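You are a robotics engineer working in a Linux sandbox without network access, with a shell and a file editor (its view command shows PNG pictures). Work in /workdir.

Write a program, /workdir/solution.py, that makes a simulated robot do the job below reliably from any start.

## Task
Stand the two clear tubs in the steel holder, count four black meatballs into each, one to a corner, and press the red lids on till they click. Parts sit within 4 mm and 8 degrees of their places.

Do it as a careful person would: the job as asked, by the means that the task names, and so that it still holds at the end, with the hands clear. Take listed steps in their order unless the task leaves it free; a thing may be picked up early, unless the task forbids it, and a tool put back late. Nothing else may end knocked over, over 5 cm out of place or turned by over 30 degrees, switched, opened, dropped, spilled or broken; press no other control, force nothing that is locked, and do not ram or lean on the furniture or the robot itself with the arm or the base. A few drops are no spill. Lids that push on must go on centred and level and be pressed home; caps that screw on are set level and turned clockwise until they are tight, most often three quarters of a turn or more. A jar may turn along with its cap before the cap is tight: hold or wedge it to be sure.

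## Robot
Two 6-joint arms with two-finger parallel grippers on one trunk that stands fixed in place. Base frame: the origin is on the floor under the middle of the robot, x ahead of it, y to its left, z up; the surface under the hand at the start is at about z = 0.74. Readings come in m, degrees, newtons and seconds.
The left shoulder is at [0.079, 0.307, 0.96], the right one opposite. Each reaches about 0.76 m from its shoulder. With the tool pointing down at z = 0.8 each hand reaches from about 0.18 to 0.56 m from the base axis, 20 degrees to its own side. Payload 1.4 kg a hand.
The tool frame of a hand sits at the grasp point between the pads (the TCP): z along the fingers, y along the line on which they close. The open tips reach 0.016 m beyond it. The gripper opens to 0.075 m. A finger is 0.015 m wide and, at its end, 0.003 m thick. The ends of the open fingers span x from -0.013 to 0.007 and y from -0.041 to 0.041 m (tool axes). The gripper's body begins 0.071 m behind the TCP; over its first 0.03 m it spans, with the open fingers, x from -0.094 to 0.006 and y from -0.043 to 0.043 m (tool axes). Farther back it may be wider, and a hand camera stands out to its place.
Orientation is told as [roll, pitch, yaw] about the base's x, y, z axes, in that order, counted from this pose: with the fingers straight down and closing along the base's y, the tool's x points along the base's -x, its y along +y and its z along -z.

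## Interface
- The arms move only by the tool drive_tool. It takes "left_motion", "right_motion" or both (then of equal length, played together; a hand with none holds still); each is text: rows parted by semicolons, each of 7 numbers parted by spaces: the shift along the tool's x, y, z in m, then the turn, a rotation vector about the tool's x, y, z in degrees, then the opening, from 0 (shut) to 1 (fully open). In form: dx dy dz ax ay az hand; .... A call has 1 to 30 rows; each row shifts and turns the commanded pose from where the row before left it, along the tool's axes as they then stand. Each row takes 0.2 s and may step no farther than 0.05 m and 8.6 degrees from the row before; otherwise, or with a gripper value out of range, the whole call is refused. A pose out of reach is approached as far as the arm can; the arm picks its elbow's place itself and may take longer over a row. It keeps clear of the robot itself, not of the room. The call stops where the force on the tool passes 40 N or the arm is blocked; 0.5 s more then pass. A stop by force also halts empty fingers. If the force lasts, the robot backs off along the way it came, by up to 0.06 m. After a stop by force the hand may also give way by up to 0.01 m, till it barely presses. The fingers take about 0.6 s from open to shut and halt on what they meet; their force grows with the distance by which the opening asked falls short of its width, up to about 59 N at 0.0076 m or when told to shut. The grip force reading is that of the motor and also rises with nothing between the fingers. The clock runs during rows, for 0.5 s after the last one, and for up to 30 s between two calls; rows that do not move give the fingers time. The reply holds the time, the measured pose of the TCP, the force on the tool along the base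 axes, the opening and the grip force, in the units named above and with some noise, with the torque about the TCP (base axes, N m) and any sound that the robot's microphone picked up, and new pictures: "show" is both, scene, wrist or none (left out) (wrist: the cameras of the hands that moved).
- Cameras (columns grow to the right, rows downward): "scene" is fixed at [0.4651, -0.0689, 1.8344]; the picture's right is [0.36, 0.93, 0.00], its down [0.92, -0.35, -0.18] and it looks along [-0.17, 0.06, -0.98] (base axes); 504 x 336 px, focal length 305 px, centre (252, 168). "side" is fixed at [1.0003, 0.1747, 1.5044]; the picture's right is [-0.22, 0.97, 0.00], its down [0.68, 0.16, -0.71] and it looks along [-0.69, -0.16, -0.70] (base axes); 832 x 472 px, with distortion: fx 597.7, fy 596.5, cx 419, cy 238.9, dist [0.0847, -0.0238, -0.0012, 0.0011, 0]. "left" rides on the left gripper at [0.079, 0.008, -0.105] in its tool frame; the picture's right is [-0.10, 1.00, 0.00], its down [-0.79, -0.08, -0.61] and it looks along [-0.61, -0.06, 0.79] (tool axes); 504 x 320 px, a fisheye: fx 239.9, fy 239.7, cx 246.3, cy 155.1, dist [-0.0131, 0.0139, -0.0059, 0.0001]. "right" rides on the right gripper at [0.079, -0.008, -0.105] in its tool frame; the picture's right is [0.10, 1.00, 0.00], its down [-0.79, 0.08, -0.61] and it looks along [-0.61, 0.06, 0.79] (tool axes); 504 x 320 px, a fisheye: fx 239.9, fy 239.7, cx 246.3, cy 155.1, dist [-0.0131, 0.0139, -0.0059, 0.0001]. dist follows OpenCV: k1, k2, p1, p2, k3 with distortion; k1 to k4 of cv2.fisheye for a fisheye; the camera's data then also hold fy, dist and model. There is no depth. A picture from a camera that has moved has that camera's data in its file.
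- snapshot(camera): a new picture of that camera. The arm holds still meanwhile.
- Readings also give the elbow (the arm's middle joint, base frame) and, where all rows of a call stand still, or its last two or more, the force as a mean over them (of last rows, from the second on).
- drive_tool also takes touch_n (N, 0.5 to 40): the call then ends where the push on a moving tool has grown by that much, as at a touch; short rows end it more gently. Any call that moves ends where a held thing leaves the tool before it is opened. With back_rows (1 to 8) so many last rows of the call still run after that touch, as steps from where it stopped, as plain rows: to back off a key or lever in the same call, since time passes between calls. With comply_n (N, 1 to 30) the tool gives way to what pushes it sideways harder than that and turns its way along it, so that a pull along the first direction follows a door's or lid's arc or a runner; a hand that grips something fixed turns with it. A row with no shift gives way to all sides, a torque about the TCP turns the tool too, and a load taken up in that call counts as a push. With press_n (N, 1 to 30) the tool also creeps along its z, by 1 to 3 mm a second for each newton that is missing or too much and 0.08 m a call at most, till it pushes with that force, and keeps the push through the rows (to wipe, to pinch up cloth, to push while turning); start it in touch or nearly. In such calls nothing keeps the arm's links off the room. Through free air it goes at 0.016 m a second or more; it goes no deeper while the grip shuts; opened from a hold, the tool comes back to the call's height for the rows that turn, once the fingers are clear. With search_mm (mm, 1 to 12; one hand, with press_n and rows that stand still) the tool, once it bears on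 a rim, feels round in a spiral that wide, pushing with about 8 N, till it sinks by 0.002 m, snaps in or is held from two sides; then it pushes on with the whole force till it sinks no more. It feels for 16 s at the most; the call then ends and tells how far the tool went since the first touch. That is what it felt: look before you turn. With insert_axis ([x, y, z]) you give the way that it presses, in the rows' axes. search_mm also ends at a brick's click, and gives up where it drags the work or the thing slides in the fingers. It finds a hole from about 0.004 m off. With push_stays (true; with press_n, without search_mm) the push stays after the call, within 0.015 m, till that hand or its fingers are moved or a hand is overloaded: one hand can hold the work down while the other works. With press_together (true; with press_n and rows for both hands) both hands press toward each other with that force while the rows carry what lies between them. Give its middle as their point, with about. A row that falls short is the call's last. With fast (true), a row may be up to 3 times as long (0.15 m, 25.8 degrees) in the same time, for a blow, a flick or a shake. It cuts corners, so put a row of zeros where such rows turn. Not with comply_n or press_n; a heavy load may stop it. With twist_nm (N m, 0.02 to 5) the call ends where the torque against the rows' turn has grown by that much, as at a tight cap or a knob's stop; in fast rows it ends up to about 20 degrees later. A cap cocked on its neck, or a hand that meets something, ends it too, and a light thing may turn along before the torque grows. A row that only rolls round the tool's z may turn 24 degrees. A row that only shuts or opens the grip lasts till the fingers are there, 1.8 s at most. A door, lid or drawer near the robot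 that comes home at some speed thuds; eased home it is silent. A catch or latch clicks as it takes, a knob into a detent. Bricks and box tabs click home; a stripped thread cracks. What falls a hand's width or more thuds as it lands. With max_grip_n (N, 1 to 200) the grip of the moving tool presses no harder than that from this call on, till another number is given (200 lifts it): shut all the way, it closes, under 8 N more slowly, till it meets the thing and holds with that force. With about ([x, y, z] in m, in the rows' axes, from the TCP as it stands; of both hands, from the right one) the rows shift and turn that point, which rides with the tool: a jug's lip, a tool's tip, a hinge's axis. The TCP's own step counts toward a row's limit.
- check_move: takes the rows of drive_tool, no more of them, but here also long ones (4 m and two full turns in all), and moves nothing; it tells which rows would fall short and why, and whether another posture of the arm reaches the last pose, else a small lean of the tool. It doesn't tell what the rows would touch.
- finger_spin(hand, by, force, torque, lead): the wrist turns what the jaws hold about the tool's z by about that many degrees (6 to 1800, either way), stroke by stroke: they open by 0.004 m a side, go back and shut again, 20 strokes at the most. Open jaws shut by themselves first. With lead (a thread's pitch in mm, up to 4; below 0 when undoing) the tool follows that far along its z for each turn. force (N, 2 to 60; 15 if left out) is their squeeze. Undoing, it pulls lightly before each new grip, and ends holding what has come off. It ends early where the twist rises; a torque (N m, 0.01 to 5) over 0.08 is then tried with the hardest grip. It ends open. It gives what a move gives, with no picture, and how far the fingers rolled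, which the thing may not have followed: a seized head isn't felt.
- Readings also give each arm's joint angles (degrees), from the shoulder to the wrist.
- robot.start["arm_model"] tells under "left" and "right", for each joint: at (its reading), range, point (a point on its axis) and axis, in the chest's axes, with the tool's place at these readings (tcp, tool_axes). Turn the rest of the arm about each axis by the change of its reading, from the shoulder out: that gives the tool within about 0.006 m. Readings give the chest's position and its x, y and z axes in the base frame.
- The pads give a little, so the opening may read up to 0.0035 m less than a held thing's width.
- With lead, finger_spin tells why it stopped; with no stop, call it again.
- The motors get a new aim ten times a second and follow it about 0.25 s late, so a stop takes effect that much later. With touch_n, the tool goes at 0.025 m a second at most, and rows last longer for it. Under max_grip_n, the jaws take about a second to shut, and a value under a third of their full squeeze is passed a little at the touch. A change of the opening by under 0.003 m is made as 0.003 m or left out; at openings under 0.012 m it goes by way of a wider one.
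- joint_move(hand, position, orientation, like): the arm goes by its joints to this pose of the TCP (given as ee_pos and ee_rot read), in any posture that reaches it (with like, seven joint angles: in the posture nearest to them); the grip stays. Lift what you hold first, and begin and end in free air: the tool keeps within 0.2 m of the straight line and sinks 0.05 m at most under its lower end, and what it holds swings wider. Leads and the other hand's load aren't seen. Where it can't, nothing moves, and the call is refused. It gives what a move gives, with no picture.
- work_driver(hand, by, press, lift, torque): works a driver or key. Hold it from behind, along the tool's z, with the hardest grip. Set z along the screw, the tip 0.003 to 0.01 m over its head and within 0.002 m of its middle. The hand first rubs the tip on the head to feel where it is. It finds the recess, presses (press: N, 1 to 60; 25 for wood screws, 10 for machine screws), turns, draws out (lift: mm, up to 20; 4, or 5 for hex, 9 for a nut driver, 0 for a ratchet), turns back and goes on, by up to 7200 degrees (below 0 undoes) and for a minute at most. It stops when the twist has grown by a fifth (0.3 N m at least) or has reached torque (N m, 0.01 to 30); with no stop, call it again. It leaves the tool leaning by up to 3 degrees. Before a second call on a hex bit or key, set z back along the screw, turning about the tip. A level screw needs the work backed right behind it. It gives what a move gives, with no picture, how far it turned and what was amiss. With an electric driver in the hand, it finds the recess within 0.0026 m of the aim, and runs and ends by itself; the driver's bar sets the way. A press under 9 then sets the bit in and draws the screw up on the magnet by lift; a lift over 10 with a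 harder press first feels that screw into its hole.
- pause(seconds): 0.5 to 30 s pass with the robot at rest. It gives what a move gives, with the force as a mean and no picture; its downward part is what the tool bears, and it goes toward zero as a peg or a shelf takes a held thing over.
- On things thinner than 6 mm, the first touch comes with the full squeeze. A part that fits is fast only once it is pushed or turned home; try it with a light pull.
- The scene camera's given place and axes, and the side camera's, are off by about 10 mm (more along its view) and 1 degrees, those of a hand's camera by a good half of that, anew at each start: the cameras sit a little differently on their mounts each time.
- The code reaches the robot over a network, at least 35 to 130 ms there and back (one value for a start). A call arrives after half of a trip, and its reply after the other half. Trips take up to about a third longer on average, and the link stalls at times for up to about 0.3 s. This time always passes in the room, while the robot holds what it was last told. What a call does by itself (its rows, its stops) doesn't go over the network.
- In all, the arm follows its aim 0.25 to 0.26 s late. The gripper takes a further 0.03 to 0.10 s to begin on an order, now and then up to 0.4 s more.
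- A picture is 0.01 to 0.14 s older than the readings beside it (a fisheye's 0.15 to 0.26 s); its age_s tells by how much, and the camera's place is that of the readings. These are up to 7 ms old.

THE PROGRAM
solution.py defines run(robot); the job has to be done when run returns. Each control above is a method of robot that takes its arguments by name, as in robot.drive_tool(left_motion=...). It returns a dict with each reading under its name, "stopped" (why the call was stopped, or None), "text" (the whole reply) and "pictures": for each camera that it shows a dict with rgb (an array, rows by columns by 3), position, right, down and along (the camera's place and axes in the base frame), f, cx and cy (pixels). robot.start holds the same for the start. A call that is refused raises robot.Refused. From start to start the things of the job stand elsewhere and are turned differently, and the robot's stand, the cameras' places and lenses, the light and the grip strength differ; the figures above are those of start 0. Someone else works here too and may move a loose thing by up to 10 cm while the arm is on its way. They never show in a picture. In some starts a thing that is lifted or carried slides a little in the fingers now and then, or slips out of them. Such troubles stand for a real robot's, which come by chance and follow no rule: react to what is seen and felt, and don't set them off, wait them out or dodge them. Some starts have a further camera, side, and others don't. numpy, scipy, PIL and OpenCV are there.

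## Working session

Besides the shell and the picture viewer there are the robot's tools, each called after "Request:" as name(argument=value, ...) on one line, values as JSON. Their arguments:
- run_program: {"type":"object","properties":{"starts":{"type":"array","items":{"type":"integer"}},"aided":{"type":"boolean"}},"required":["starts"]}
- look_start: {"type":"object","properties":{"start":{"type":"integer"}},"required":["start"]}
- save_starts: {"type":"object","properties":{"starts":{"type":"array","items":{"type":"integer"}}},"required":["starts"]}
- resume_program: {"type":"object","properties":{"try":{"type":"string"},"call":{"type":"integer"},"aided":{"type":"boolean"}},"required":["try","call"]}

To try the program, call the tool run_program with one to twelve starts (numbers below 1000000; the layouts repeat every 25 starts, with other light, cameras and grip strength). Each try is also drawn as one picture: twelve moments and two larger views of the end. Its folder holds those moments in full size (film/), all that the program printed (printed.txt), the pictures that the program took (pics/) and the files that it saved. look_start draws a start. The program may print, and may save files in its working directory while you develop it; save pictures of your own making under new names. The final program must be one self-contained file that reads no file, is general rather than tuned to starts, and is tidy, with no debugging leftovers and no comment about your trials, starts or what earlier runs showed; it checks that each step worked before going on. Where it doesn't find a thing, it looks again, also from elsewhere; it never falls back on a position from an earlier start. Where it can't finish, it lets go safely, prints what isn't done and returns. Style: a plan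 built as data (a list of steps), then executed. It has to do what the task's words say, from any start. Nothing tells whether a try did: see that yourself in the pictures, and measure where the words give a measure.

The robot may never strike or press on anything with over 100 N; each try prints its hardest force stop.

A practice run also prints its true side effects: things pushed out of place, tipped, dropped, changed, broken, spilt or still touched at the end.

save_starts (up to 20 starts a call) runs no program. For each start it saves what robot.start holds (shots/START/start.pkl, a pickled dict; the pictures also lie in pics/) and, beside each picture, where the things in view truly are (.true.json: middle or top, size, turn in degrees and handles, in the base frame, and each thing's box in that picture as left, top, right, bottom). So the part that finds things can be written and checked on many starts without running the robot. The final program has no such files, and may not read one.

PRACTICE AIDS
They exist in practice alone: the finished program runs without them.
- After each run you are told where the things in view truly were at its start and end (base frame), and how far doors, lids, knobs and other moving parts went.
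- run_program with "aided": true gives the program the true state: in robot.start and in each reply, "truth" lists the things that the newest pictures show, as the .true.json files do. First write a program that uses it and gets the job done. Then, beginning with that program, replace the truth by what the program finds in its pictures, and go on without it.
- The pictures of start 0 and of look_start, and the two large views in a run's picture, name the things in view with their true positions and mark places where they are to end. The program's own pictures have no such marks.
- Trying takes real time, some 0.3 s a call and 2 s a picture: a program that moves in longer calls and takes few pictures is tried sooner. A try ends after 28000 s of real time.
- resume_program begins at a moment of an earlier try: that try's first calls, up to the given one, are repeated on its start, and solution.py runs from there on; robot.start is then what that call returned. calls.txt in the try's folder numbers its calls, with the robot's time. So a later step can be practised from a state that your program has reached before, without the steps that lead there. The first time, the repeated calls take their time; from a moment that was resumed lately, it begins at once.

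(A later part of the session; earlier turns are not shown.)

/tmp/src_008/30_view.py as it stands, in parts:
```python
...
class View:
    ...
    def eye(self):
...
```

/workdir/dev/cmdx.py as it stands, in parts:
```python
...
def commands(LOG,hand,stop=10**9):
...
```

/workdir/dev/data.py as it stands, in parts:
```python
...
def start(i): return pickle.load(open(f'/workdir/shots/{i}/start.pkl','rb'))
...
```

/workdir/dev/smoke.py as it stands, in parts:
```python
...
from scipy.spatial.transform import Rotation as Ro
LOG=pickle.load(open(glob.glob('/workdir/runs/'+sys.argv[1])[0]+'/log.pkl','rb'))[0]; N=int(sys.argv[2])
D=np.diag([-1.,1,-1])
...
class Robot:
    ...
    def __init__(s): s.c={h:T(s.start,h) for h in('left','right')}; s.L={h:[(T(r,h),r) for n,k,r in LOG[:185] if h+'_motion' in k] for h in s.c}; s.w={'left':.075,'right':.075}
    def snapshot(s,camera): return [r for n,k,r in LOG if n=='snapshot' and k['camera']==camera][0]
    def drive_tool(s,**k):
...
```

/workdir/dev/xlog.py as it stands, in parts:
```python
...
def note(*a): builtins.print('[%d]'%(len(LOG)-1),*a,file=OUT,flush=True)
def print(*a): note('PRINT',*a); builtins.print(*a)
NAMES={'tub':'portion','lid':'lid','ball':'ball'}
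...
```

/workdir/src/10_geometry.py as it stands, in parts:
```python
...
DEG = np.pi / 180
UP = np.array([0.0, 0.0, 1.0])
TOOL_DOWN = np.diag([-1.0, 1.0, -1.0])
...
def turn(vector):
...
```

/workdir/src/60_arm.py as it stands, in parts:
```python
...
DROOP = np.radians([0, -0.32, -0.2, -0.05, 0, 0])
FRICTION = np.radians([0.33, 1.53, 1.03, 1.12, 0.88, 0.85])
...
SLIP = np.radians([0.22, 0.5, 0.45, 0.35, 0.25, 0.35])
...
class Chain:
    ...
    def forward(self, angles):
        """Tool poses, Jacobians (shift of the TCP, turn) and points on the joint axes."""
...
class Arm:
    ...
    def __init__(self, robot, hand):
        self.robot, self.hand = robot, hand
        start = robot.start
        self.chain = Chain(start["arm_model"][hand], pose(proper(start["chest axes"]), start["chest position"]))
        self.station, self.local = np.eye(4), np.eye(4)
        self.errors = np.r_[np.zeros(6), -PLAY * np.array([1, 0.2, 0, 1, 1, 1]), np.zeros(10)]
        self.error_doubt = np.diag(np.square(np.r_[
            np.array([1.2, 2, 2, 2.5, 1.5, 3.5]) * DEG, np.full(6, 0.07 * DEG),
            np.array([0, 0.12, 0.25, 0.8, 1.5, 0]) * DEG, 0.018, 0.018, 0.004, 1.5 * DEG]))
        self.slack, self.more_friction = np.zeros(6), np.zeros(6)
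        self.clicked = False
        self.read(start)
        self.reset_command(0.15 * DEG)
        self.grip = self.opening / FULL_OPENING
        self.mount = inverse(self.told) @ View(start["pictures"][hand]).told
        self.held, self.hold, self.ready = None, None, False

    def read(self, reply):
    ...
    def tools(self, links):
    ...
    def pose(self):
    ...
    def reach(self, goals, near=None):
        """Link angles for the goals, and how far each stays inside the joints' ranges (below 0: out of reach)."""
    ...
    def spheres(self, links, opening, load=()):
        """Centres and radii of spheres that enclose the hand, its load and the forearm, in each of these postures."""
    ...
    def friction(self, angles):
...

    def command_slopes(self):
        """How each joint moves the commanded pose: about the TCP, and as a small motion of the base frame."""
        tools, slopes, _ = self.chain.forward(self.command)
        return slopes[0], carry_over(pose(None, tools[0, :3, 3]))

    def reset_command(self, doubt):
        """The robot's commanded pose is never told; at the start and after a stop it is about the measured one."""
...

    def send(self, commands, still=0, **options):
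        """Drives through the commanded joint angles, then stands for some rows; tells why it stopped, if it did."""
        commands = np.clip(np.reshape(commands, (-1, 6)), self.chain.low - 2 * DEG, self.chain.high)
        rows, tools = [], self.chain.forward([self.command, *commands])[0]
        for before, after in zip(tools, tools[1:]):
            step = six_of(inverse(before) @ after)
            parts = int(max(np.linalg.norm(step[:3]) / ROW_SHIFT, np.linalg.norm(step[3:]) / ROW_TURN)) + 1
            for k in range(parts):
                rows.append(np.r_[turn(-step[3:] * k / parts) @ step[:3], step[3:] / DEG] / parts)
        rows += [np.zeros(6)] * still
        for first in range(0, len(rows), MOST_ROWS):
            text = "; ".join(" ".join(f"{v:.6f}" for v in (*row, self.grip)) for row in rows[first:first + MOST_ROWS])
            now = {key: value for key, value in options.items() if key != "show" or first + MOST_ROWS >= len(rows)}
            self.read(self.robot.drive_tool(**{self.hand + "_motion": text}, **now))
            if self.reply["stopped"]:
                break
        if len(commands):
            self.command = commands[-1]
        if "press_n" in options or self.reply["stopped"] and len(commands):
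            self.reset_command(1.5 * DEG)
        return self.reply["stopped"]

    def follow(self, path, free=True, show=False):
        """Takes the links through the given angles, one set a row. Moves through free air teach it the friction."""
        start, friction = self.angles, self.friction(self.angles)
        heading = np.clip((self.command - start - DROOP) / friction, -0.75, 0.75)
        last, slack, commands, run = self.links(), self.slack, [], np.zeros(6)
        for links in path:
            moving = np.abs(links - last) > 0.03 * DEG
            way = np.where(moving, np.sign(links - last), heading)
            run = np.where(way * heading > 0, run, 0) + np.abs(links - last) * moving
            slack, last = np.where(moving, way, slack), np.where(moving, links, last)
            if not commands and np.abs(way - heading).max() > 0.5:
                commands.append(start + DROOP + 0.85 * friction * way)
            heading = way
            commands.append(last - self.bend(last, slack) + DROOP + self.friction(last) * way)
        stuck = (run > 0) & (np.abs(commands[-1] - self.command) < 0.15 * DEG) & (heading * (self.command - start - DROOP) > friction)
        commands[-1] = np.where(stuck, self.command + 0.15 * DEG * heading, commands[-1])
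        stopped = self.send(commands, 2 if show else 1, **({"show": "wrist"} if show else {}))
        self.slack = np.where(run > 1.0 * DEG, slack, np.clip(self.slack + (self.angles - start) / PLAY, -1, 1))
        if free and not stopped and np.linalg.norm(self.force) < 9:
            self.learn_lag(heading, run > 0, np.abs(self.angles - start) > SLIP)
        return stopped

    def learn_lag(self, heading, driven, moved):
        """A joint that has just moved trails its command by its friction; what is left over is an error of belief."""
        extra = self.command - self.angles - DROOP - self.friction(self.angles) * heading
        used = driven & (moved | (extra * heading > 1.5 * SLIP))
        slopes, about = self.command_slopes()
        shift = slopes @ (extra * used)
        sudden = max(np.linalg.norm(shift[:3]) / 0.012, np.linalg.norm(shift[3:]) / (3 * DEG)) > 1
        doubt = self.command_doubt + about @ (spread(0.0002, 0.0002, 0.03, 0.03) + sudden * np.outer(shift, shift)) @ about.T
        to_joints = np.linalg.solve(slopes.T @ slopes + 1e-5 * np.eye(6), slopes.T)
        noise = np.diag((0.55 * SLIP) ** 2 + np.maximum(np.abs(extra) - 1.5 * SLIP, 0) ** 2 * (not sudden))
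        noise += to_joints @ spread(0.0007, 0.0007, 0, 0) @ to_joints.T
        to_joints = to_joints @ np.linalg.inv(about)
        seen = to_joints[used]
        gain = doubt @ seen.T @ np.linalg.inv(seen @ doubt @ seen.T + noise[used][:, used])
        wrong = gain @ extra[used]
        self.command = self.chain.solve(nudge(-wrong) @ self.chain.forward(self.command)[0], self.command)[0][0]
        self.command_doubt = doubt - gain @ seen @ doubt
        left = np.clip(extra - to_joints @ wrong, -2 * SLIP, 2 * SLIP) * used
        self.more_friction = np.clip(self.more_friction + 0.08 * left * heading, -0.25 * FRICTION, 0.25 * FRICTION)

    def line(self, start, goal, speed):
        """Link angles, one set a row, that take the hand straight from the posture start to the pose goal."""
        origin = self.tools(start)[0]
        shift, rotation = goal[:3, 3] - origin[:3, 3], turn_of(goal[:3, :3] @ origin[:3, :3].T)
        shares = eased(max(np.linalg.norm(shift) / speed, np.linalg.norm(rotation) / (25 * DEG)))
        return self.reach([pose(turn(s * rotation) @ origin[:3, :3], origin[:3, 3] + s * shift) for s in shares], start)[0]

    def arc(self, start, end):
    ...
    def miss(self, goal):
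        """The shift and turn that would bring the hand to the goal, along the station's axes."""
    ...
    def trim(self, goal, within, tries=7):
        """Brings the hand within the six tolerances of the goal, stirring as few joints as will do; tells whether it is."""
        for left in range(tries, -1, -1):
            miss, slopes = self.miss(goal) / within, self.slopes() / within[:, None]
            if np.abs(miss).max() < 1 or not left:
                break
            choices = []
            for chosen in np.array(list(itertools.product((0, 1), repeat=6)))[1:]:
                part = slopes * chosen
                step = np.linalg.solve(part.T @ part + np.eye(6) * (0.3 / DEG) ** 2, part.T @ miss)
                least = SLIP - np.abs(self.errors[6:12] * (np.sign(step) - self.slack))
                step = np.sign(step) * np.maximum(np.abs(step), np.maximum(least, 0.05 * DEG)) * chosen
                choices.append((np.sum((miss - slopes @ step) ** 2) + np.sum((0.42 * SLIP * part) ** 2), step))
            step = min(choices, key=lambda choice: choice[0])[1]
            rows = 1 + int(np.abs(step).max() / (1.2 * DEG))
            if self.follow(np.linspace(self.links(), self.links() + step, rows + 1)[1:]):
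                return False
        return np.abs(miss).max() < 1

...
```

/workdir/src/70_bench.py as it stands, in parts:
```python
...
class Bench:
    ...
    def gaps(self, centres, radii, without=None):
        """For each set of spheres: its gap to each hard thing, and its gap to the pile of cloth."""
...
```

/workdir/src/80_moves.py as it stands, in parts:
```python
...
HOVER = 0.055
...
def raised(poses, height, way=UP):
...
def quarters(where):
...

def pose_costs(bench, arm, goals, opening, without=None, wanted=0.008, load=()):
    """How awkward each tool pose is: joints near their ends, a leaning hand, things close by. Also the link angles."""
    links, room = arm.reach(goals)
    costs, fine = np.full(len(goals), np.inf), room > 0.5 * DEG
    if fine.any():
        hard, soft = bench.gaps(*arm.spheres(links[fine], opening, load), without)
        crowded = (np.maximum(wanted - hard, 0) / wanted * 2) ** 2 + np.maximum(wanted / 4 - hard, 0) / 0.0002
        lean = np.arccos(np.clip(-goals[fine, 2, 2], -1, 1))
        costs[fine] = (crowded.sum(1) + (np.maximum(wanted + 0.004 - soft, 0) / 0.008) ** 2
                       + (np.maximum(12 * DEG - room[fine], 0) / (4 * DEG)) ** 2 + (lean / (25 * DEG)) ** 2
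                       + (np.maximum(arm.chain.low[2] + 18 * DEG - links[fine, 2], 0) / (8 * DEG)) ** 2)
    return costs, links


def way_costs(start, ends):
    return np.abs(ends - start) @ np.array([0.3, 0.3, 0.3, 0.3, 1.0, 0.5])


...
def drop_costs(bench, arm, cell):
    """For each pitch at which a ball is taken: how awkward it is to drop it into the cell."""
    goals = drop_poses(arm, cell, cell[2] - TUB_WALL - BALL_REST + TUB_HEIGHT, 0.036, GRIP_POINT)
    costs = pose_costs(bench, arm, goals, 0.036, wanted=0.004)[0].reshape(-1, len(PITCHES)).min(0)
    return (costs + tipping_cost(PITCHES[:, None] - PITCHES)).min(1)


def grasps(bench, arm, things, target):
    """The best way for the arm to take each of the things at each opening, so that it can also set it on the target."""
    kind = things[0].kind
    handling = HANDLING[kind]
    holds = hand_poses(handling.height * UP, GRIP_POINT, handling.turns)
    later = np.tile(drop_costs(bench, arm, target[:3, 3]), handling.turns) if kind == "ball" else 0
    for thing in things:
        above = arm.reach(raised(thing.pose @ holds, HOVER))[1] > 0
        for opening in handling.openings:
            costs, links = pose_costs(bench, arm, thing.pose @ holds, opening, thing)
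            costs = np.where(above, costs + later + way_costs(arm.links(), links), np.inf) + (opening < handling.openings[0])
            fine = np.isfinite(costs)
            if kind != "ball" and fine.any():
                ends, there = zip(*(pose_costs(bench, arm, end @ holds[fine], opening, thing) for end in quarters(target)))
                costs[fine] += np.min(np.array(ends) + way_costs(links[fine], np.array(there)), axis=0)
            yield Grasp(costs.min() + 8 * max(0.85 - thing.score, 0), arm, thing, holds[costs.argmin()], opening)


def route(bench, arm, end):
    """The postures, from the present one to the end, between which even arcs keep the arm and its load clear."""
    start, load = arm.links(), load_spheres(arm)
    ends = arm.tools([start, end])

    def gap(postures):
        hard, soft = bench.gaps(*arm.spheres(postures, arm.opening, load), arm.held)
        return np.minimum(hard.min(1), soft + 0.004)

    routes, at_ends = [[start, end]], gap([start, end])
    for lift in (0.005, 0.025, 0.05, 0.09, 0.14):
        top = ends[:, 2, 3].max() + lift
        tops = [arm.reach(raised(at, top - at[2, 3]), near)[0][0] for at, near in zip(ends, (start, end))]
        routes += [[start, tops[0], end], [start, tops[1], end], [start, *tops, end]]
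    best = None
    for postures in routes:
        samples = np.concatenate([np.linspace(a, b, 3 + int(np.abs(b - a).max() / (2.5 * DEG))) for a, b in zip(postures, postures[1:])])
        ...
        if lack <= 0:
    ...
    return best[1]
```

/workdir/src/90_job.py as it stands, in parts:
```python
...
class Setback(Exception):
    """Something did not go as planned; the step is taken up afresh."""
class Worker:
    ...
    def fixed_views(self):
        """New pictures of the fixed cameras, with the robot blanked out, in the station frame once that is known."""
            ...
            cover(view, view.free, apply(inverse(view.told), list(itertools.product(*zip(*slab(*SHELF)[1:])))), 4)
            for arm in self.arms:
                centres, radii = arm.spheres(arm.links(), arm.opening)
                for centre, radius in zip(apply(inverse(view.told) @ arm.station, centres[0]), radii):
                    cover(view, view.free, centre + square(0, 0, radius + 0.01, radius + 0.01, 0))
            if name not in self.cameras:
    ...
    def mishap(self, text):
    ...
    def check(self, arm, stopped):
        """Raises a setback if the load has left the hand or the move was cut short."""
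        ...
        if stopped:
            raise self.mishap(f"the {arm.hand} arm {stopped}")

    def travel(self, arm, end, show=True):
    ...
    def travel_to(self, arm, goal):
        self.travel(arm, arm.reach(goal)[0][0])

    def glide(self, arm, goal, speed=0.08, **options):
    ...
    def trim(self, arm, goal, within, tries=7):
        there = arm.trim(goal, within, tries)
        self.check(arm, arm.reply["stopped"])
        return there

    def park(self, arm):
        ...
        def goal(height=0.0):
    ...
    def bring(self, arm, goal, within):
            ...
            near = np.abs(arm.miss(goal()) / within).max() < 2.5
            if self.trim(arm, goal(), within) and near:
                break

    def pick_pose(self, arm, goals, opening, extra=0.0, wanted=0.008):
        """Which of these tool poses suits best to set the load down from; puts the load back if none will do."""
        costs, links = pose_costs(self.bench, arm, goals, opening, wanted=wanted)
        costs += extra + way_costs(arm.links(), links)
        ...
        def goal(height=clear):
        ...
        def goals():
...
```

```bash
cd /workdir; cat > dev/ed.py <<'E'
def sub(f,a,b,n=1):
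    f='/workdir/'+f; s=open(f).read(); assert s.count(a)>=1,(f,a); assert n==0 or s.count(a)==n,(f,a,s.count(a)); open(f,'w').write(s.replace(a,b))
def between(f,a,b,new):
    f='/workdir/'+f; s=open(f).read(); i=s.index(a); j=s.index(b,i) if b else len(s); open(f,'w').write(s[:i]+new+s[j:])
ARM,BENCH,MOVES,JOB,FIND,MODELS,SIZES,XLOG='src/60_arm.py','src/70_bench.py','src/80_moves.py','src/90_job.py','src/50_find.py','src/40_models.py','src/20_sizes.py','dev/xlog.py'
E
cd dev; python - <<'E'
from ed import *
f=ARM
sub(f,"self.slack, self.more_friction = np.zeros(6), np.zeros(6)","self.slack, self.droop, self.more_friction = np.zeros(6), DROOP, np.zeros(6)")
sub(f,"""        self.clicked = False
        self.read(start)
        self.reset_command(0.15 * DEG)
""","""        self.clicked, self.stopped, self.synced = False, None, False
        self.read(start)
        self.command = self.angles
""")
between(f,"    def command_slopes(","    def send(",'''    def sync(self):
        """The robot never tells its commanded pose: makes it a known one, that in which the arm stands without strain."""
        self.command = np.clip(self.angles + self.droop, self.chain.low, self.chain.high)
        tool = self.chain.forward(self.command)[0][0]
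        angles = Rotation.from_matrix(tool[:3, :3] @ TOOL_DOWN.T).as_euler("xyz", degrees=True)
        try:
            self.read(self.robot.joint_move(hand=self.hand, position=tool[:3, 3].tolist(), orientation=angles.tolist(),
                                            like=np.insert(self.command / DEG, 2, 0).tolist()))
            self.synced = True
        except self.robot.Refused:
            self.synced = False

''')
between(f,"""            if self.reply["stopped"]:
                break""","    def follow(",'''            self.stopped = self.reply["stopped"] or ("fell short" if "out of reach" in self.reply["text"] else None)
            if self.stopped:
                break
        if len(commands):
            self.command = commands[-1]
        if self.stopped or "press_n" in options or len(commands) and not self.synced:
            self.sync()
        return self.stopped

''')
s=open('/workdir/'+f).read(); i=s.index("    def follow("); s=s[:i]+s[i:].replace("DROOP","self.droop"); open('/workdir/'+f,'w').write(s)
between(f,"    def learn_lag","    def line(",'''    def learn_lag(self, heading, driven, moved):
        """A joint that has just moved trails its command by its droop and friction; learns both from what is left over."""
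        extra = self.command - self.angles - self.droop - self.friction(self.angles) * heading
        extra = np.clip(extra, -2 * SLIP, 2 * SLIP) * (driven & (moved | (extra * heading > 1.5 * SLIP)))
        self.droop = np.clip(self.droop + 0.15 * extra, DROOP - 0.6 * DEG, DROOP + 0.6 * DEG)
        self.more_friction = np.clip(self.more_friction + 0.08 * extra * heading, -0.25 * FRICTION, 0.25 * FRICTION)

    def lifted(self, links, height):
        """A posture with the hand this much higher: straight up where the arm reaches, else swung up from the shoulder."""
        higher, room = self.reach(pose(None, height * UP) @ self.tools(links), links)
        if room[0] > 6 * DEG:
            return higher[0]
        return links + np.eye(6)[1] * height / self.chain.forward(links)[1][0, 2, 1]

''')
sub(f,'''that take the hand straight from the posture start to the pose goal."""''','''that take the hand straight from the posture start toward the goal, as far as it reaches."""''')
sub(f,"        return self.reach([pose(turn(s * rotation) @ origin[:3, :3], origin[:3, 3] + s * shift) for s in shares], start)[0]\n",
"""        links, room = self.reach([pose(turn(s * rotation) @ origin[:3, :3], origin[:3, 3] + s * shift) for s in shares], start)
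        count = np.cumprod(room > -1.5 * DEG).sum()
        return links[:count] if count else start[None]
""")
sub(f,"""            if self.follow(np.linspace(self.links(), self.links() + step, rows + 1)[1:]):
                return False
""","""            if self.follow(np.linspace(self.links(), self.links() + step, rows + 1)[1:]):
                return False
""")
f=MOVES
between(f,"def pose_costs(","def way_costs(",'''def pose_costs(bench, arm, goals, opening, without=None, wanted=0.008, load=(), rise=0.0):
    """How awkward each tool pose is, come to from this far above it, and its link angles.

    Awkward are things close by, a leaning hand, joints near their ends and an elbow too straight for fine moves.
    """
    links, room = arm.reach(goals)
    elbow = links[:, 2].copy()
    if rise and (room > 0).any():
        higher, room_there = arm.reach(raised(goals[room > 0], rise))
        elbow[room > 0] = np.minimum(elbow[room > 0], higher[:, 2])
        room[room > 0] = np.minimum(room[room > 0], room_there)
    costs, fine = np.full(len(goals), np.inf), room > 0.5 * DEG
    if fine.any():
        hard, soft = bench.gaps(*arm.spheres(links[fine], opening, load), without)
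        crowded = (np.maximum(wanted - hard, 0) / wanted * 2) ** 2 + np.maximum(wanted / 4 - hard, 0) / 0.0002
        lean = np.arccos(np.clip(-goals[fine, 2, 2], -1, 1))
        costs[fine] = (crowded.sum(1) + (np.maximum(wanted + 0.004 - soft, 0) / 0.008) ** 2
                       + (np.maximum(12 * DEG - room[fine], 0) / (4 * DEG)) ** 2 + (lean / (25 * DEG)) ** 2
                       + (np.maximum(48 * DEG + arm.errors[2] - elbow[fine], 0) / (5.5 * DEG)) ** 2)
    return costs, links


''')
sub(f,"0.036, wanted=0.004)[0]","0.036, wanted=0.004, rise=0.02)[0]")
sub(f,"""        above = arm.reach(raised(thing.pose @ holds, HOVER))[1] > 0
""","")
sub(f,"""            costs, links = pose_costs(bench, arm, thing.pose @ holds, opening, thing)
            costs = np.where(above, costs + later + way_costs(arm.links(), links), np.inf) + (opening < handling.openings[0])
""","""            costs, links = pose_costs(bench, arm, thing.pose @ holds, opening, thing, rise=HOVER)
            costs += later + way_costs(arm.links(), links) + (opening < handling.openings[0])
""")
sub(f,"ends, there = zip(*(pose_costs(bench, arm, end @ holds[fine], opening, thing) for end in quarters(target)))",
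"""ends, there = zip(*(pose_costs(bench, arm, end @ holds[fine], opening, thing, rise=0.03)
                                    for end in quarters(target)))""")
sub(f,"tops = [arm.reach(raised(at, top - at[2, 3]), near)[0][0] for at, near in zip(ends, (start, end))]","tops = [arm.lifted(links, top - at[2, 3]) for at, links in zip(ends, (start, end))]")
f=JOB
sub(f,"""        self.travel(arm, arm.reach(goal)[0][0])
""","""        links, room = arm.reach(goal)
        if room[0] < -1 * DEG:
            raise Setback("a pose on the way is out of reach")
        self.travel(arm, links[0])
""")
sub(f,"""        there = arm.trim(goal, within, tries)
        self.check(arm, arm.reply["stopped"])
""","""        there = arm.trim(goal, within, tries)
        self.check(arm, arm.stopped)
""")
sub(f,"""            if self.trim(arm, goal(), within) and near:
                break
""","""            if self.trim(arm, goal(), within) and near:
                return
        if np.abs(arm.miss(goal()) / within).max() > 2:
            raise Setback("the hand does not settle on its place")
""")
sub(f,"costs, links = pose_costs(self.bench, arm, goals, opening, wanted=wanted)","costs, links = pose_costs(self.bench, arm, goals, opening, wanted=wanted, rise=0.03)")
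sub(f,"""        for arm in self.arms:
            self.park(arm)
        self.fixed_views()""","""        for arm in self.arms:
            arm.sync()
            self.park(arm)
        self.fixed_views()""")
sub(f,'''raise self.mishap(f"the {arm.hand} arm {stopped}")''','''raise self.mishap(f"the {arm.hand} arm {stopped.split(';')[0]}")''')
sub('dev/smoke.py',"    def snapshot(","    def joint_move(s,hand,position,orientation,like):\n        s.c[hand]=np.array(position),Ro.from_euler('xyz',orientation,degrees=True).as_matrix()@D; return s.start\n    def snapshot(")
sub(XLOG,"def print(*a): note('PRINT',*a); builtins.print(*a)","def print(*a): note('PRINT',*a); builtins.print(*[str(x)[:90] for x in a])")
E
cd ..; dev/mk dev/xlog.py; export OMP_NUM_THREADS=1; (timeout 200 python dev/smoke.py '008*' 40 2>&1 | tail -3 | cut -c1-200) & (cd dev; python t_plan.py 13 1 8 10 20 | cut -c1-200); wait; grep "inspect\|push\|press\|heard" runs/010_start101/notes.txt | cut -c1-250
```

```text
stand tub 1 in the holder: the fingers missed the tub
stand tub 1 in the holder: the fingers missed the tub
cut
13 l9/27 r4/0 | l6/35 r4/27 l5/27 r6/35 l6/27 l6/35 r7/35 r30/41 | r6/35 r2/10
1 r4/0 l7/19 | r1/0 r1/0 r1/0 r2/0 r2/0 r5/27 r6/27 r11/41 | r2/10 r2/0
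8 r5/0 r3/0 | r3/19 r1/0 r2/10 r2/0 r4/27 r5/27 r7/41 l11/46 | r3/10 r2/0
10 r5/10 r5/10 | r3/19 r2/0 r3/10 r3/10 r4/27 r9/41 l13/50 r27/41 | r3/10 r2/0
20 r3/0 r3/0 | r1/0 r1/0 r2/0 r2/0 r3/19 r5/27 r7/27 r17/46 | r2/0 r2/0
[24] inspect err [-0.5  0.6 -0.6] yaw -0.2 tilt 0.0/0 {} []
[89] inspect err [-0.1  0.1 -0.6] yaw 0.1 tilt 0.0/0 {0: [-0.8, 1.8]} [[-16, 18, 15]]
[103] inspect err [-0.6  0.1 -0.6] yaw 0.2 tilt 0.0/0 {0: [-1.0, 2.2], 1: [-0.8, 2.0]} [[-16, 18, 15], [15, -13, 15]]
[118] inspect err [-0.8  0.2 -0.6] yaw 0.1 tilt 0.0/0 {0: [-0.8, 1.7], 1: [0.0, 2.1], 2: [-1.1, 1.1]} [[-16, 18, 15], [15, -13, 15], [-14, -14, 15]]
[132] inspect err [-0.4  0.3 -0.6] yaw -0.4 tilt 0.0/0 {0: [-2.4, 3.1], 1: [-0.5, 0.5], 2: [0.6, 0.3], 3: [-0.9, -3.1]} [[-17, 18, 15], [15, 14, 15], [15, -14, 15], [-14, -14, 15]]
[132] ===== press the lid onto tub 1 cpu 185
[152]   push [ -0.  -0. -12.] miss [-3.   0.3  3.4  0.2  0.3  0.1] F [-2.4  1.1 17.5]
[153]    >> None ['heard: snap']
[153]   push [ -0.  -0. -22.] miss [-5.6  1.1 14.2  0.3  1.3 -0. ] F [-0.6 -0.1 21.7]
[156] ===== press the lid onto tub 2 cpu 190
[157] PRINT not done: press the lid onto tub 2
```

```bash
cd /workdir; ls; ls runs; wc -l src/*.py dev/xlog.py; cat dev/mk
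```

```text
dev
notes.txt
pics
runs
shots
solution.py
src
start0
003_start6
004_start1
004_start16
004_start7
005_start16
006_start16
006_start7
007_start16
008_start16
010_start101
010_start113
011_start100
   94 src/10_geometry.py
   30 src/20_sizes.py
  224 src/30_view.py
  143 src/40_models.py
  214 src/50_find.py
  342 src/60_arm.py
  213 src/70_bench.py
  132 src/80_moves.py
  431 src/90_job.py
   78 dev/xlog.py
 1901 total
#!/bin/sh
cd /workdir; cat src/[0-9]*.py "$@" > solution.py; python dev/lint.py; python -c "import solution"
```

```bash
cd /workdir; cat src/90_job.py
```

```text
# ---------------------------------------------------------------- doing the job

LOOSELY, CLOSELY, FINELY = tolerance(0.002, 0.002, 3, 3), tolerance(0.0012, 0.003, 2, 2), tolerance(0.0007, 0.002, 1.0, 0.9)
PRESS_FORCES, HARDEST_PRESS = (12, 22), 29

# How far a held thing may be from where it is thought to be: level across the fingers, along their closing line
# and upward, then turned about these three axes.
JUST_GRIPPED = np.array([0.002, 0.0005, 0.0005, 0.5 * DEG, 0.5 * DEG, 2 * DEG])
HELD_STILL = np.array([0.0005, 0.0003, 0.0005, 0.3 * DEG, 0.4 * DEG, 0.4 * DEG])
SLID = np.array([0.002, 0.0005, 0.004, 1 * DEG, 5 * DEG, 4 * DEG])


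class Setback(Exception):
    """Something did not go as planned; the step is taken up afresh."""


class Worker:
    """Does the steps of the plan with one arm at a time, the other one parked."""

    def __init__(self, robot):
        self.robot = robot
        self.arms = [Arm(robot, "right"), Arm(robot, "left")]
        self.active, self.bench, self.cameras, self.searches, self.in_doubt = None, None, {}, 0, False

    # ---- looking

    def fixed_views(self):
        """New pictures of the fixed cameras, with the robot blanked out, in the station frame once that is known."""
        views = []
        for name in ("scene", "side"):
            if name not in self.robot.start["pictures"]:
                continue
            view = View(self.robot.snapshot(camera=name)["pictures"][name])
            view.free = view.free.copy()
            cover(view, view.free, apply(inverse(view.told), list(itertools.product(*zip(*slab(*SHELF)[1:])))), 4)
            for arm in self.arms:
                centres, radii = arm.spheres(arm.links(), arm.opening)
                for centre, radius in zip(apply(inverse(view.told) @ arm.station, centres[0]), radii):
                    cover(view, view.free, centre + square(0, 0, radius + 0.01, radius + 0.01, 0))
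            if name not in self.cameras:
                view.doubt = mount_doubt(view)
                found = self.find_station(view)
                if not found:
                    continue
                self.cameras[name] = inverse(found.pose)
            view.pose, view.doubt = self.cameras[name], spread(0.002, 0.001, 0.2, 0.2)
            views.append(view)
        return views

    def find_station(self, view):
        """The fit of the station to a view in the base frame. The first one founds the station frame."""
        found = find_holder(view, TABLE_HEIGHT + BOARD_THICKNESS, station_edges)
        if found and not self.bench:
            self.bench = Bench(found[0])
            for arm in self.arms:
                arm.station = found[0]
        return found and found[1]

    def look(self, arm, plays=(HELD_STILL, SLID)):
        """A view of the hand's camera. It tells how the hand holds its load, and where the hand is."""
        view = arm.view()
        if arm.held:
            self.see_load(arm, view, plays)
        fit = self.bench.register(view)
        if fit:
            arm.learn_place(view, fit)
        view.placed = bool(fit)
        return view

    def see_load(self, arm, view, plays):
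        """Fits the held thing to the view, allowing it more play only if that fits clearly better."""
        kind, seen, up = arm.held.kind, inverse(arm.mount) @ arm.hold, arm.pose[2, :3]
        level = pose(proper([np.cross([0, 1, 0], up), [0, 1, 0], up]), apply(arm.hold, HANDLING[kind].height * UP))
        to_thing, needed = carry_over(inverse(arm.hold) @ level), SURE[kind] - 0.05
        for play in plays:
            sizes = play * np.repeat([1, 0.01 if kind == "ball" else 1], 3)
            fit = fit_edges(view, EDGES[kind], seen, to_thing @ np.diag(sizes ** 2) @ to_thing.T, tries=30)
            if fit.count >= 3 and fit.support > needed:
                arm.hold, needed = arm.mount @ fit.pose, fit.support + 0.08
        if kind != "tub":
            cover(view, view.free, apply(inverse(arm.mount) @ arm.hold, outline_points(kind)))

    def peer(self, arm, point, farther=0.0, avoid=()):
        """Moves the hand to where its camera sees the point well, in another turn than the poses to avoid, and looks."""
        goals = hand_poses(point, VIEW_POINT + farther * unit(VIEW_POINT - arm.mount[:3, 3]))
        wanted = 0.02 if arm.ready else 0.05
        costs, links = pose_costs(self.bench, arm, goals, arm.opening, arm.held, wanted, load_spheres(arm))
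        costs += way_costs(arm.links(), links)
        for other in avoid:
            costs += 6 * np.maximum(goals[:, :3, 1] @ other[:3, 1] - 0.6, 0) / 0.4
        if not costs.min() < 60:
            raise Setback("no place to look from")
        self.travel(arm, links[costs.argmin()])
        return self.look(arm)

    def survey(self, thorough=False):
        """Takes stock from the fixed cameras and, if thorough, from a hand's camera all round the board."""
        views = []
        if thorough:
            self.searches += 1
            for x, y in square(*BOARD[:2], 0.11, 0.13, 0)[:, :2]:
                arm = self.arms[int(apply(self.bench.station, [x, y, 0])[1] > 0.03)]
                self.take_turn(arm)
                views.append(self.peer(arm, np.array([x, y, 0]), 0.06 + 0.03 * (self.searches % 3)))
        self.take_turn(None)
        fixed = self.fixed_views()
        for view in fixed[:1]:
            self.bench.follow_holder(view)
        self.bench.take_stock(fixed + [view for view in views if view.placed])

    def take_bearings(self):
        """After a mishap: looks anew at the whole bench and into the open pockets."""
        arm, self.in_doubt = self.active, False
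        self.survey()
        if arm and not arm.held:
            self.take_turn(arm)
            for pocket in self.bench.pockets:
                if not pocket.lid:
                    self.inspect(arm, pocket)

    # ---- moving

    def mishap(self, text):
        self.in_doubt = True
        return Setback(text)

    def check(self, arm, stopped):
        """Raises a setback if the load has left the hand or the move was cut short."""
        if arm.held and arm.opening < HANDLING[arm.held.kind].width - 0.006:
            lost, arm.held = arm.held, None
            raise self.mishap(f"the {lost.kind} slipped out")
        if stopped:
            raise self.mishap(f"the {arm.hand} arm {stopped.split(';')[0]}")

    def travel(self, arm, end, show=True):
        postures = route(self.bench, arm, end) if self.bench else [arm.links(), end]
        self.check(arm, arm.follow(np.concatenate([arm.arc(a, b) for a, b in zip(postures, postures[1:])]), show=show))

    def travel_to(self, arm, goal):
        links, room = arm.reach(goal)
        if room[0] < -1 * DEG:
            raise Setback("a pose on the way is out of reach")
        self.travel(arm, links[0])

    def glide(self, arm, goal, speed=0.08, **options):
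        self.check(arm, arm.glide(goal, speed, **options))

    def trim(self, arm, goal, within, tries=7):
        there = arm.trim(goal, within, tries)
        self.check(arm, arm.stopped)
        return there

    def park(self, arm):
        self.travel(arm, np.r_[PARKED[:5], np.clip(arm.links()[5], -1, 1)], show=False)

    def take_turn(self, arm):
        """Parks the arm at work and, unless arm is None, gets that one ready."""
        if self.active and self.active is not arm:
            self.park(self.active)
        self.active = arm
        if arm and not arm.ready:
            self.calibrate(arm)

    def calibrate(self, arm):
        """Learns how the camera sits on the hand and where the hand truly is, from three sides of the holder."""
        views, poses, mounted = [], [], False
        for farther in (0.13, 0.10, 0.07, 0.13, 0.16, 0.10, 0.13):
            view = self.peer(arm, self.bench.holder[:3, 3] + 0.02 * np.array([0, -1, 0]), farther, poses[-2:])
            if not mounted:
                mounted = arm.find_mount()
                view = self.look(arm)
            poses.append(arm.pose)
            views += [view] * view.placed
            if len(views) == 3:
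                arm.ready = True
                self.bench.map_pile(views)
                return
        raise Setback(f"the {arm.hand} camera does not find the holder")

    # ---- taking things

    def best_grasp(self, things, arms, target):
        options = [grasp._replace(cost=grasp.cost + 2.0 * (arm is not self.active) + 1.5 * (not arm.ready))
                   for arm in arms if things for grasp in grasps(self.bench, arm, things, target)]
        return min((grasp for grasp in options if grasp.cost < 80), key=lambda grasp: grasp.cost, default=None)

    def choose(self, kind, target):
        """The best grasp of any loose thing of the kind, with its arm ready; searches if none is known."""
        for search in (None, False, True):
            if search is not None:
                self.survey(search)
            while True:
                grasp = self.best_grasp([thing for thing in self.bench.loose if thing.kind == kind], self.arms, target)
                if not grasp:
                    break
                was_ready = grasp.arm.ready
                self.take_turn(grasp.arm)
                if was_ready:
                    return grasp
        raise Setback(f"no {kind} is found within reach")

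    def sight(self, arm, thing, span):
        """Looks at the thing and at what lies round it."""
        kinds = {other.kind for other in self.bench.loose} if span > 0.05 else {thing.kind}
        if thing not in self.bench.refresh(self.look(arm), thing, span, kinds):
            self.bench.forget(thing)
            raise Setback(f"the {thing.kind} is not where it was seen")

    def fetch(self, kind, target):
        """Has a thing of the kind in hand, gripped so that it can be set on the target; returns the arm."""
        for arm in self.arms:
            if arm.held:
                self.take_turn(arm)
                if arm.held.kind == kind:
                    return arm
                self.put_back(arm)
        grasp, handling = self.choose(kind, target), HANDLING[kind]
        arm, thing = grasp.arm, grasp.thing

        def goal(height=0.0):
            return raised(thing.pose @ grasp.hold, height, thing.pose[:3, 2])

        for _ in range(4):
            if abs(arm.opening - grasp.opening) > 0.003:
                arm.set_fingers(grasp.opening)
            self.travel_to(arm, goal(HOVER))
            self.sight(arm, thing, 0.12)
            grasp = self.best_grasp([thing], [arm], target)
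            if not grasp:
                thing.score -= 0.3
                raise Setback(f"the {kind} is out of reach")
            if np.abs(arm.miss(goal(HOVER)) / tolerance(0.015, 0.02, 12, 16)).max() < 1:
                break
        if abs(arm.opening - grasp.opening) > 0.003:
            arm.set_fingers(grasp.opening)
        self.glide(arm, goal(handling.clear), show=True)
        self.sight(arm, thing, 0.03)
        self.trim(arm, goal(handling.clear), CLOSELY)
        self.glide(arm, goal(), 0.05)
        if arm.miss(goal())[2] < -0.007:
            self.glide(arm, goal(handling.clear))
            raise Setback(f"the fingers came down on the {kind}")
        self.trim(arm, goal(), LOOSELY, 3)
        arm.set_fingers(0, handling.force, show="wrist")
        if abs(arm.opening - handling.width) > 0.005:
            arm.set_fingers(grasp.opening)
            self.glide(arm, goal(HOVER))
            self.bench.vain.append((kind, thing.pose))
            raise Setback(f"the fingers missed the {kind}")
        self.bench.loose.remove(thing)
        arm.held, arm.hold = thing, inverse(arm.pose) @ thing.pose
        arm.hold[1, 3] -= apply(arm.hold, handling.height * UP)[1]
        self.look(arm, [JUST_GRIPPED])
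        self.glide(arm, goal(0.035))
        return arm

    # ---- setting things down

    def bring(self, arm, goal, within):
        """Brings the load to the tool pose that goal() gives for the present hold, by turns looking and correcting."""
        self.travel_to(arm, raised(goal(), 0.02))
        if not self.look(arm).placed:
            raise self.mishap("the holder is not where it was seen")
        self.glide(arm, goal(), 0.06, show=True)
        for _ in range(4):
            self.look(arm)
            near = np.abs(arm.miss(goal()) / within).max() < 2.5
            if self.trim(arm, goal(), within) and near:
                return
        if np.abs(arm.miss(goal()) / within).max() > 2:
            raise Setback("the hand does not settle on its place")

    def pick_pose(self, arm, goals, opening, extra=0.0, wanted=0.008):
        """Which of these tool poses suits best to set the load down from; puts the load back if none will do."""
        costs, links = pose_costs(self.bench, arm, goals, opening, wanted=wanted, rise=0.03)
        costs += extra + way_costs(arm.links(), links)
        if not costs.min() < 120:
            self.put_back(arm)
            raise Setback("the place is out of reach with this grip")
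        return costs.argmin()

    def line_up(self, arm, target, clear):
        """Brings the load level and square over the target, this far above it; returns the goal at any height."""
        ends = quarters(target)
        end = ends[self.pick_pose(arm, ends @ inverse(arm.hold), HANDLING[arm.held.kind].openings[0])]

        def goal(height=clear):
            return raised(end @ inverse(arm.hold), height)

        self.bring(arm, goal, FINELY)
        return goal

    def let_go(self, arm, opening, rise=0.03):
        thing, arm.held = arm.held, None
        thing.pose = arm.pose @ arm.hold
        arm.set_fingers(opening)
        self.glide(arm, raised(arm.pose, rise), 0.06)
        return thing

    def put_back(self, arm):
        """Sets the load down where it was taken from."""
        goal = arm.held.pose @ inverse(arm.hold)
        self.travel_to(arm, raised(goal, 0.035))
        self.look(arm)
        self.glide(arm, goal, 0.04, free=False)
        self.bench.loose.append(self.let_go(arm, HANDLING[arm.held.kind].openings[-1]))

    def seat(self, pocket):
        arm = self.fetch("tub", self.bench.seat(pocket))
        goal = self.line_up(arm, self.bench.seat(pocket), POCKET_RIM - PLATE_TOP + 0.003)
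        self.glide(arm, goal(0.001), 0.03, show=True)
        self.look(arm)
        if apply(arm.pose @ arm.hold, square(0, 0, TUB_HALF, TUB_HALF, 0))[:, 2].max() > POCKET_RIM - 0.003:
            self.glide(arm, raised(goal(), 0.01))
            raise Setback("the tub caught on the holder")
        self.let_go(arm, FULL_OPENING)
        self.inspect(arm, pocket)
        if not pocket.tub:
            raise self.mishap("the tub does not stand in the holder")

    def inspect(self, arm, pocket):
        """Looks into a pocket: whether a tub stands there, and how, and which of its corners hold a ball."""
        seat, poses = self.bench.seat(pocket), []
        for _ in range(3):
            view = self.peer(arm, apply(seat, [0, 0, 0.015]), 0, poses)
            poses.append(arm.pose)
            if view.placed:
                self.bench.see_pocket(view, pocket)
                if pocket.tub:
                    return

    def fill(self, pocket, corner):
        arm = self.fetch("ball", pose(None, pocket.cell(corner)))
        opening = arm.opening + 0.008

        def goals():
            return drop_poses(arm, pocket.cell(0.975 * np.array(corner)), pocket.rim()[2, 3], opening, arm.hold[:3, 3])

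        tipped = np.arccos(np.clip((goals() @ arm.hold)[:, 2, 2], -1, 1))
        best = self.pick_pose(arm, goals(), opening, tipping_cost(tipped), 0.004)
        self.bring(arm, lambda: goals()[best], tolerance(0.0009, 0.002, 3, 4))
        self.let_go(arm, opening, 0.015)
        self.inspect(arm, pocket)

    def close(self, pocket):
        arm = self.fetch("lid", pocket.rim())
        goal = self.line_up(arm, pocket.rim(), 0.005)
        arm.clicked, stopped = False, None
        self.glide(arm, goal(0), 0.03, free=False)
        for force in PRESS_FORCES:
            if not arm.clicked and not stopped:
                stopped = arm.push(goal(0), -force * UP)
        if not arm.clicked:
            arm.press(HARDEST_PRESS)
        arm.relax()
        self.check(arm, None)
        if not arm.clicked:
            self.glide(arm, goal(0.02))
            raise Setback("the lid did not click")
        pocket.lid = arm.held
        self.let_go(arm, HANDLING["lid"].openings[0])

    # ---- the plan

    def find_bench(self):
        """Parks both arms and finds the station with the fixed cameras or, failing that, from high up with a hand's."""
        for arm in self.arms:
            arm.sync()
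            self.park(arm)
        self.fixed_views()
        for (arm, side), (x, y) in itertools.product(zip(self.arms, (-1, 1)), ((0.34, 0.2), (0.42, 0.1), (0.34, 0.05))):
            if not self.bench:
                if self.active not in (None, arm):
                    self.park(self.active)
                self.active = arm
                self.travel_to(arm, pose(turn([0, -15 * DEG, 0]) @ TOOL_DOWN, (x, side * y, 0.98)))
                self.find_station(arm.view())
        if not self.bench:
            raise Setback("the holder is not found")
        self.survey()

    def state(self, step):
        """Whether the step is done, and whether what it builds on is."""
        if step.action == "find_bench" or not self.bench:
            return bool(self.bench), step.action == "find_bench"
        pocket = self.bench.pockets[step.pocket]
        return {"seat": (pocket.tub, True), "fill": (step.corner in pocket.balls, pocket.tub and not pocket.lid),
                "close": (pocket.lid, len(pocket.balls) == len(CORNERS))}[step.action]

    def do(self, step):
        for _ in range(ATTEMPTS):
            try:
                if self.in_doubt and self.bench:
                    self.take_bearings()
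                done, due = self.state(step)
                if done or not due:
                    return
                arguments = [] if step.pocket is None else [self.bench.pockets[step.pocket]]
                getattr(self, step.action)(*arguments, *[step.corner] * bool(step.corner))
            except (Setback, self.robot.Refused) as setback:
                print(f"{step.text}: {setback}")

    def withdraw(self):
        """Puts down whatever is still held and takes the hands clear."""
        for _ in range(3):
            try:
                for arm in self.arms:
                    if arm.held:
                        self.take_turn(arm)
                        self.put_back(arm)
                return self.take_turn(None)
            except (Setback, self.robot.Refused) as setback:
                print(f"withdraw: {setback}")


Step = namedtuple("Step", "text action pocket corner", defaults=(None, None))
PLAN = ([Step("find the things", "find_bench")]
        + [Step(f"stand tub {k + 1} in the holder", "seat", k) for k in (0, 1)]
        + [Step(f"put ball {n + 1} into tub {k + 1}", "fill", k, corner) for k in (0, 1) for n, corner in enumerate(CORNERS)]
        + [Step(f"press the lid onto tub {k + 1}", "close", k) for k in (0, 1)])
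ATTEMPTS = 7


def run(robot):
    worker = Worker(robot)
    for step in PLAN:
        worker.do(step)
    worker.withdraw()
    for step in PLAN:
        if not worker.state(step)[0]:
            print("not done:", step.text)
```

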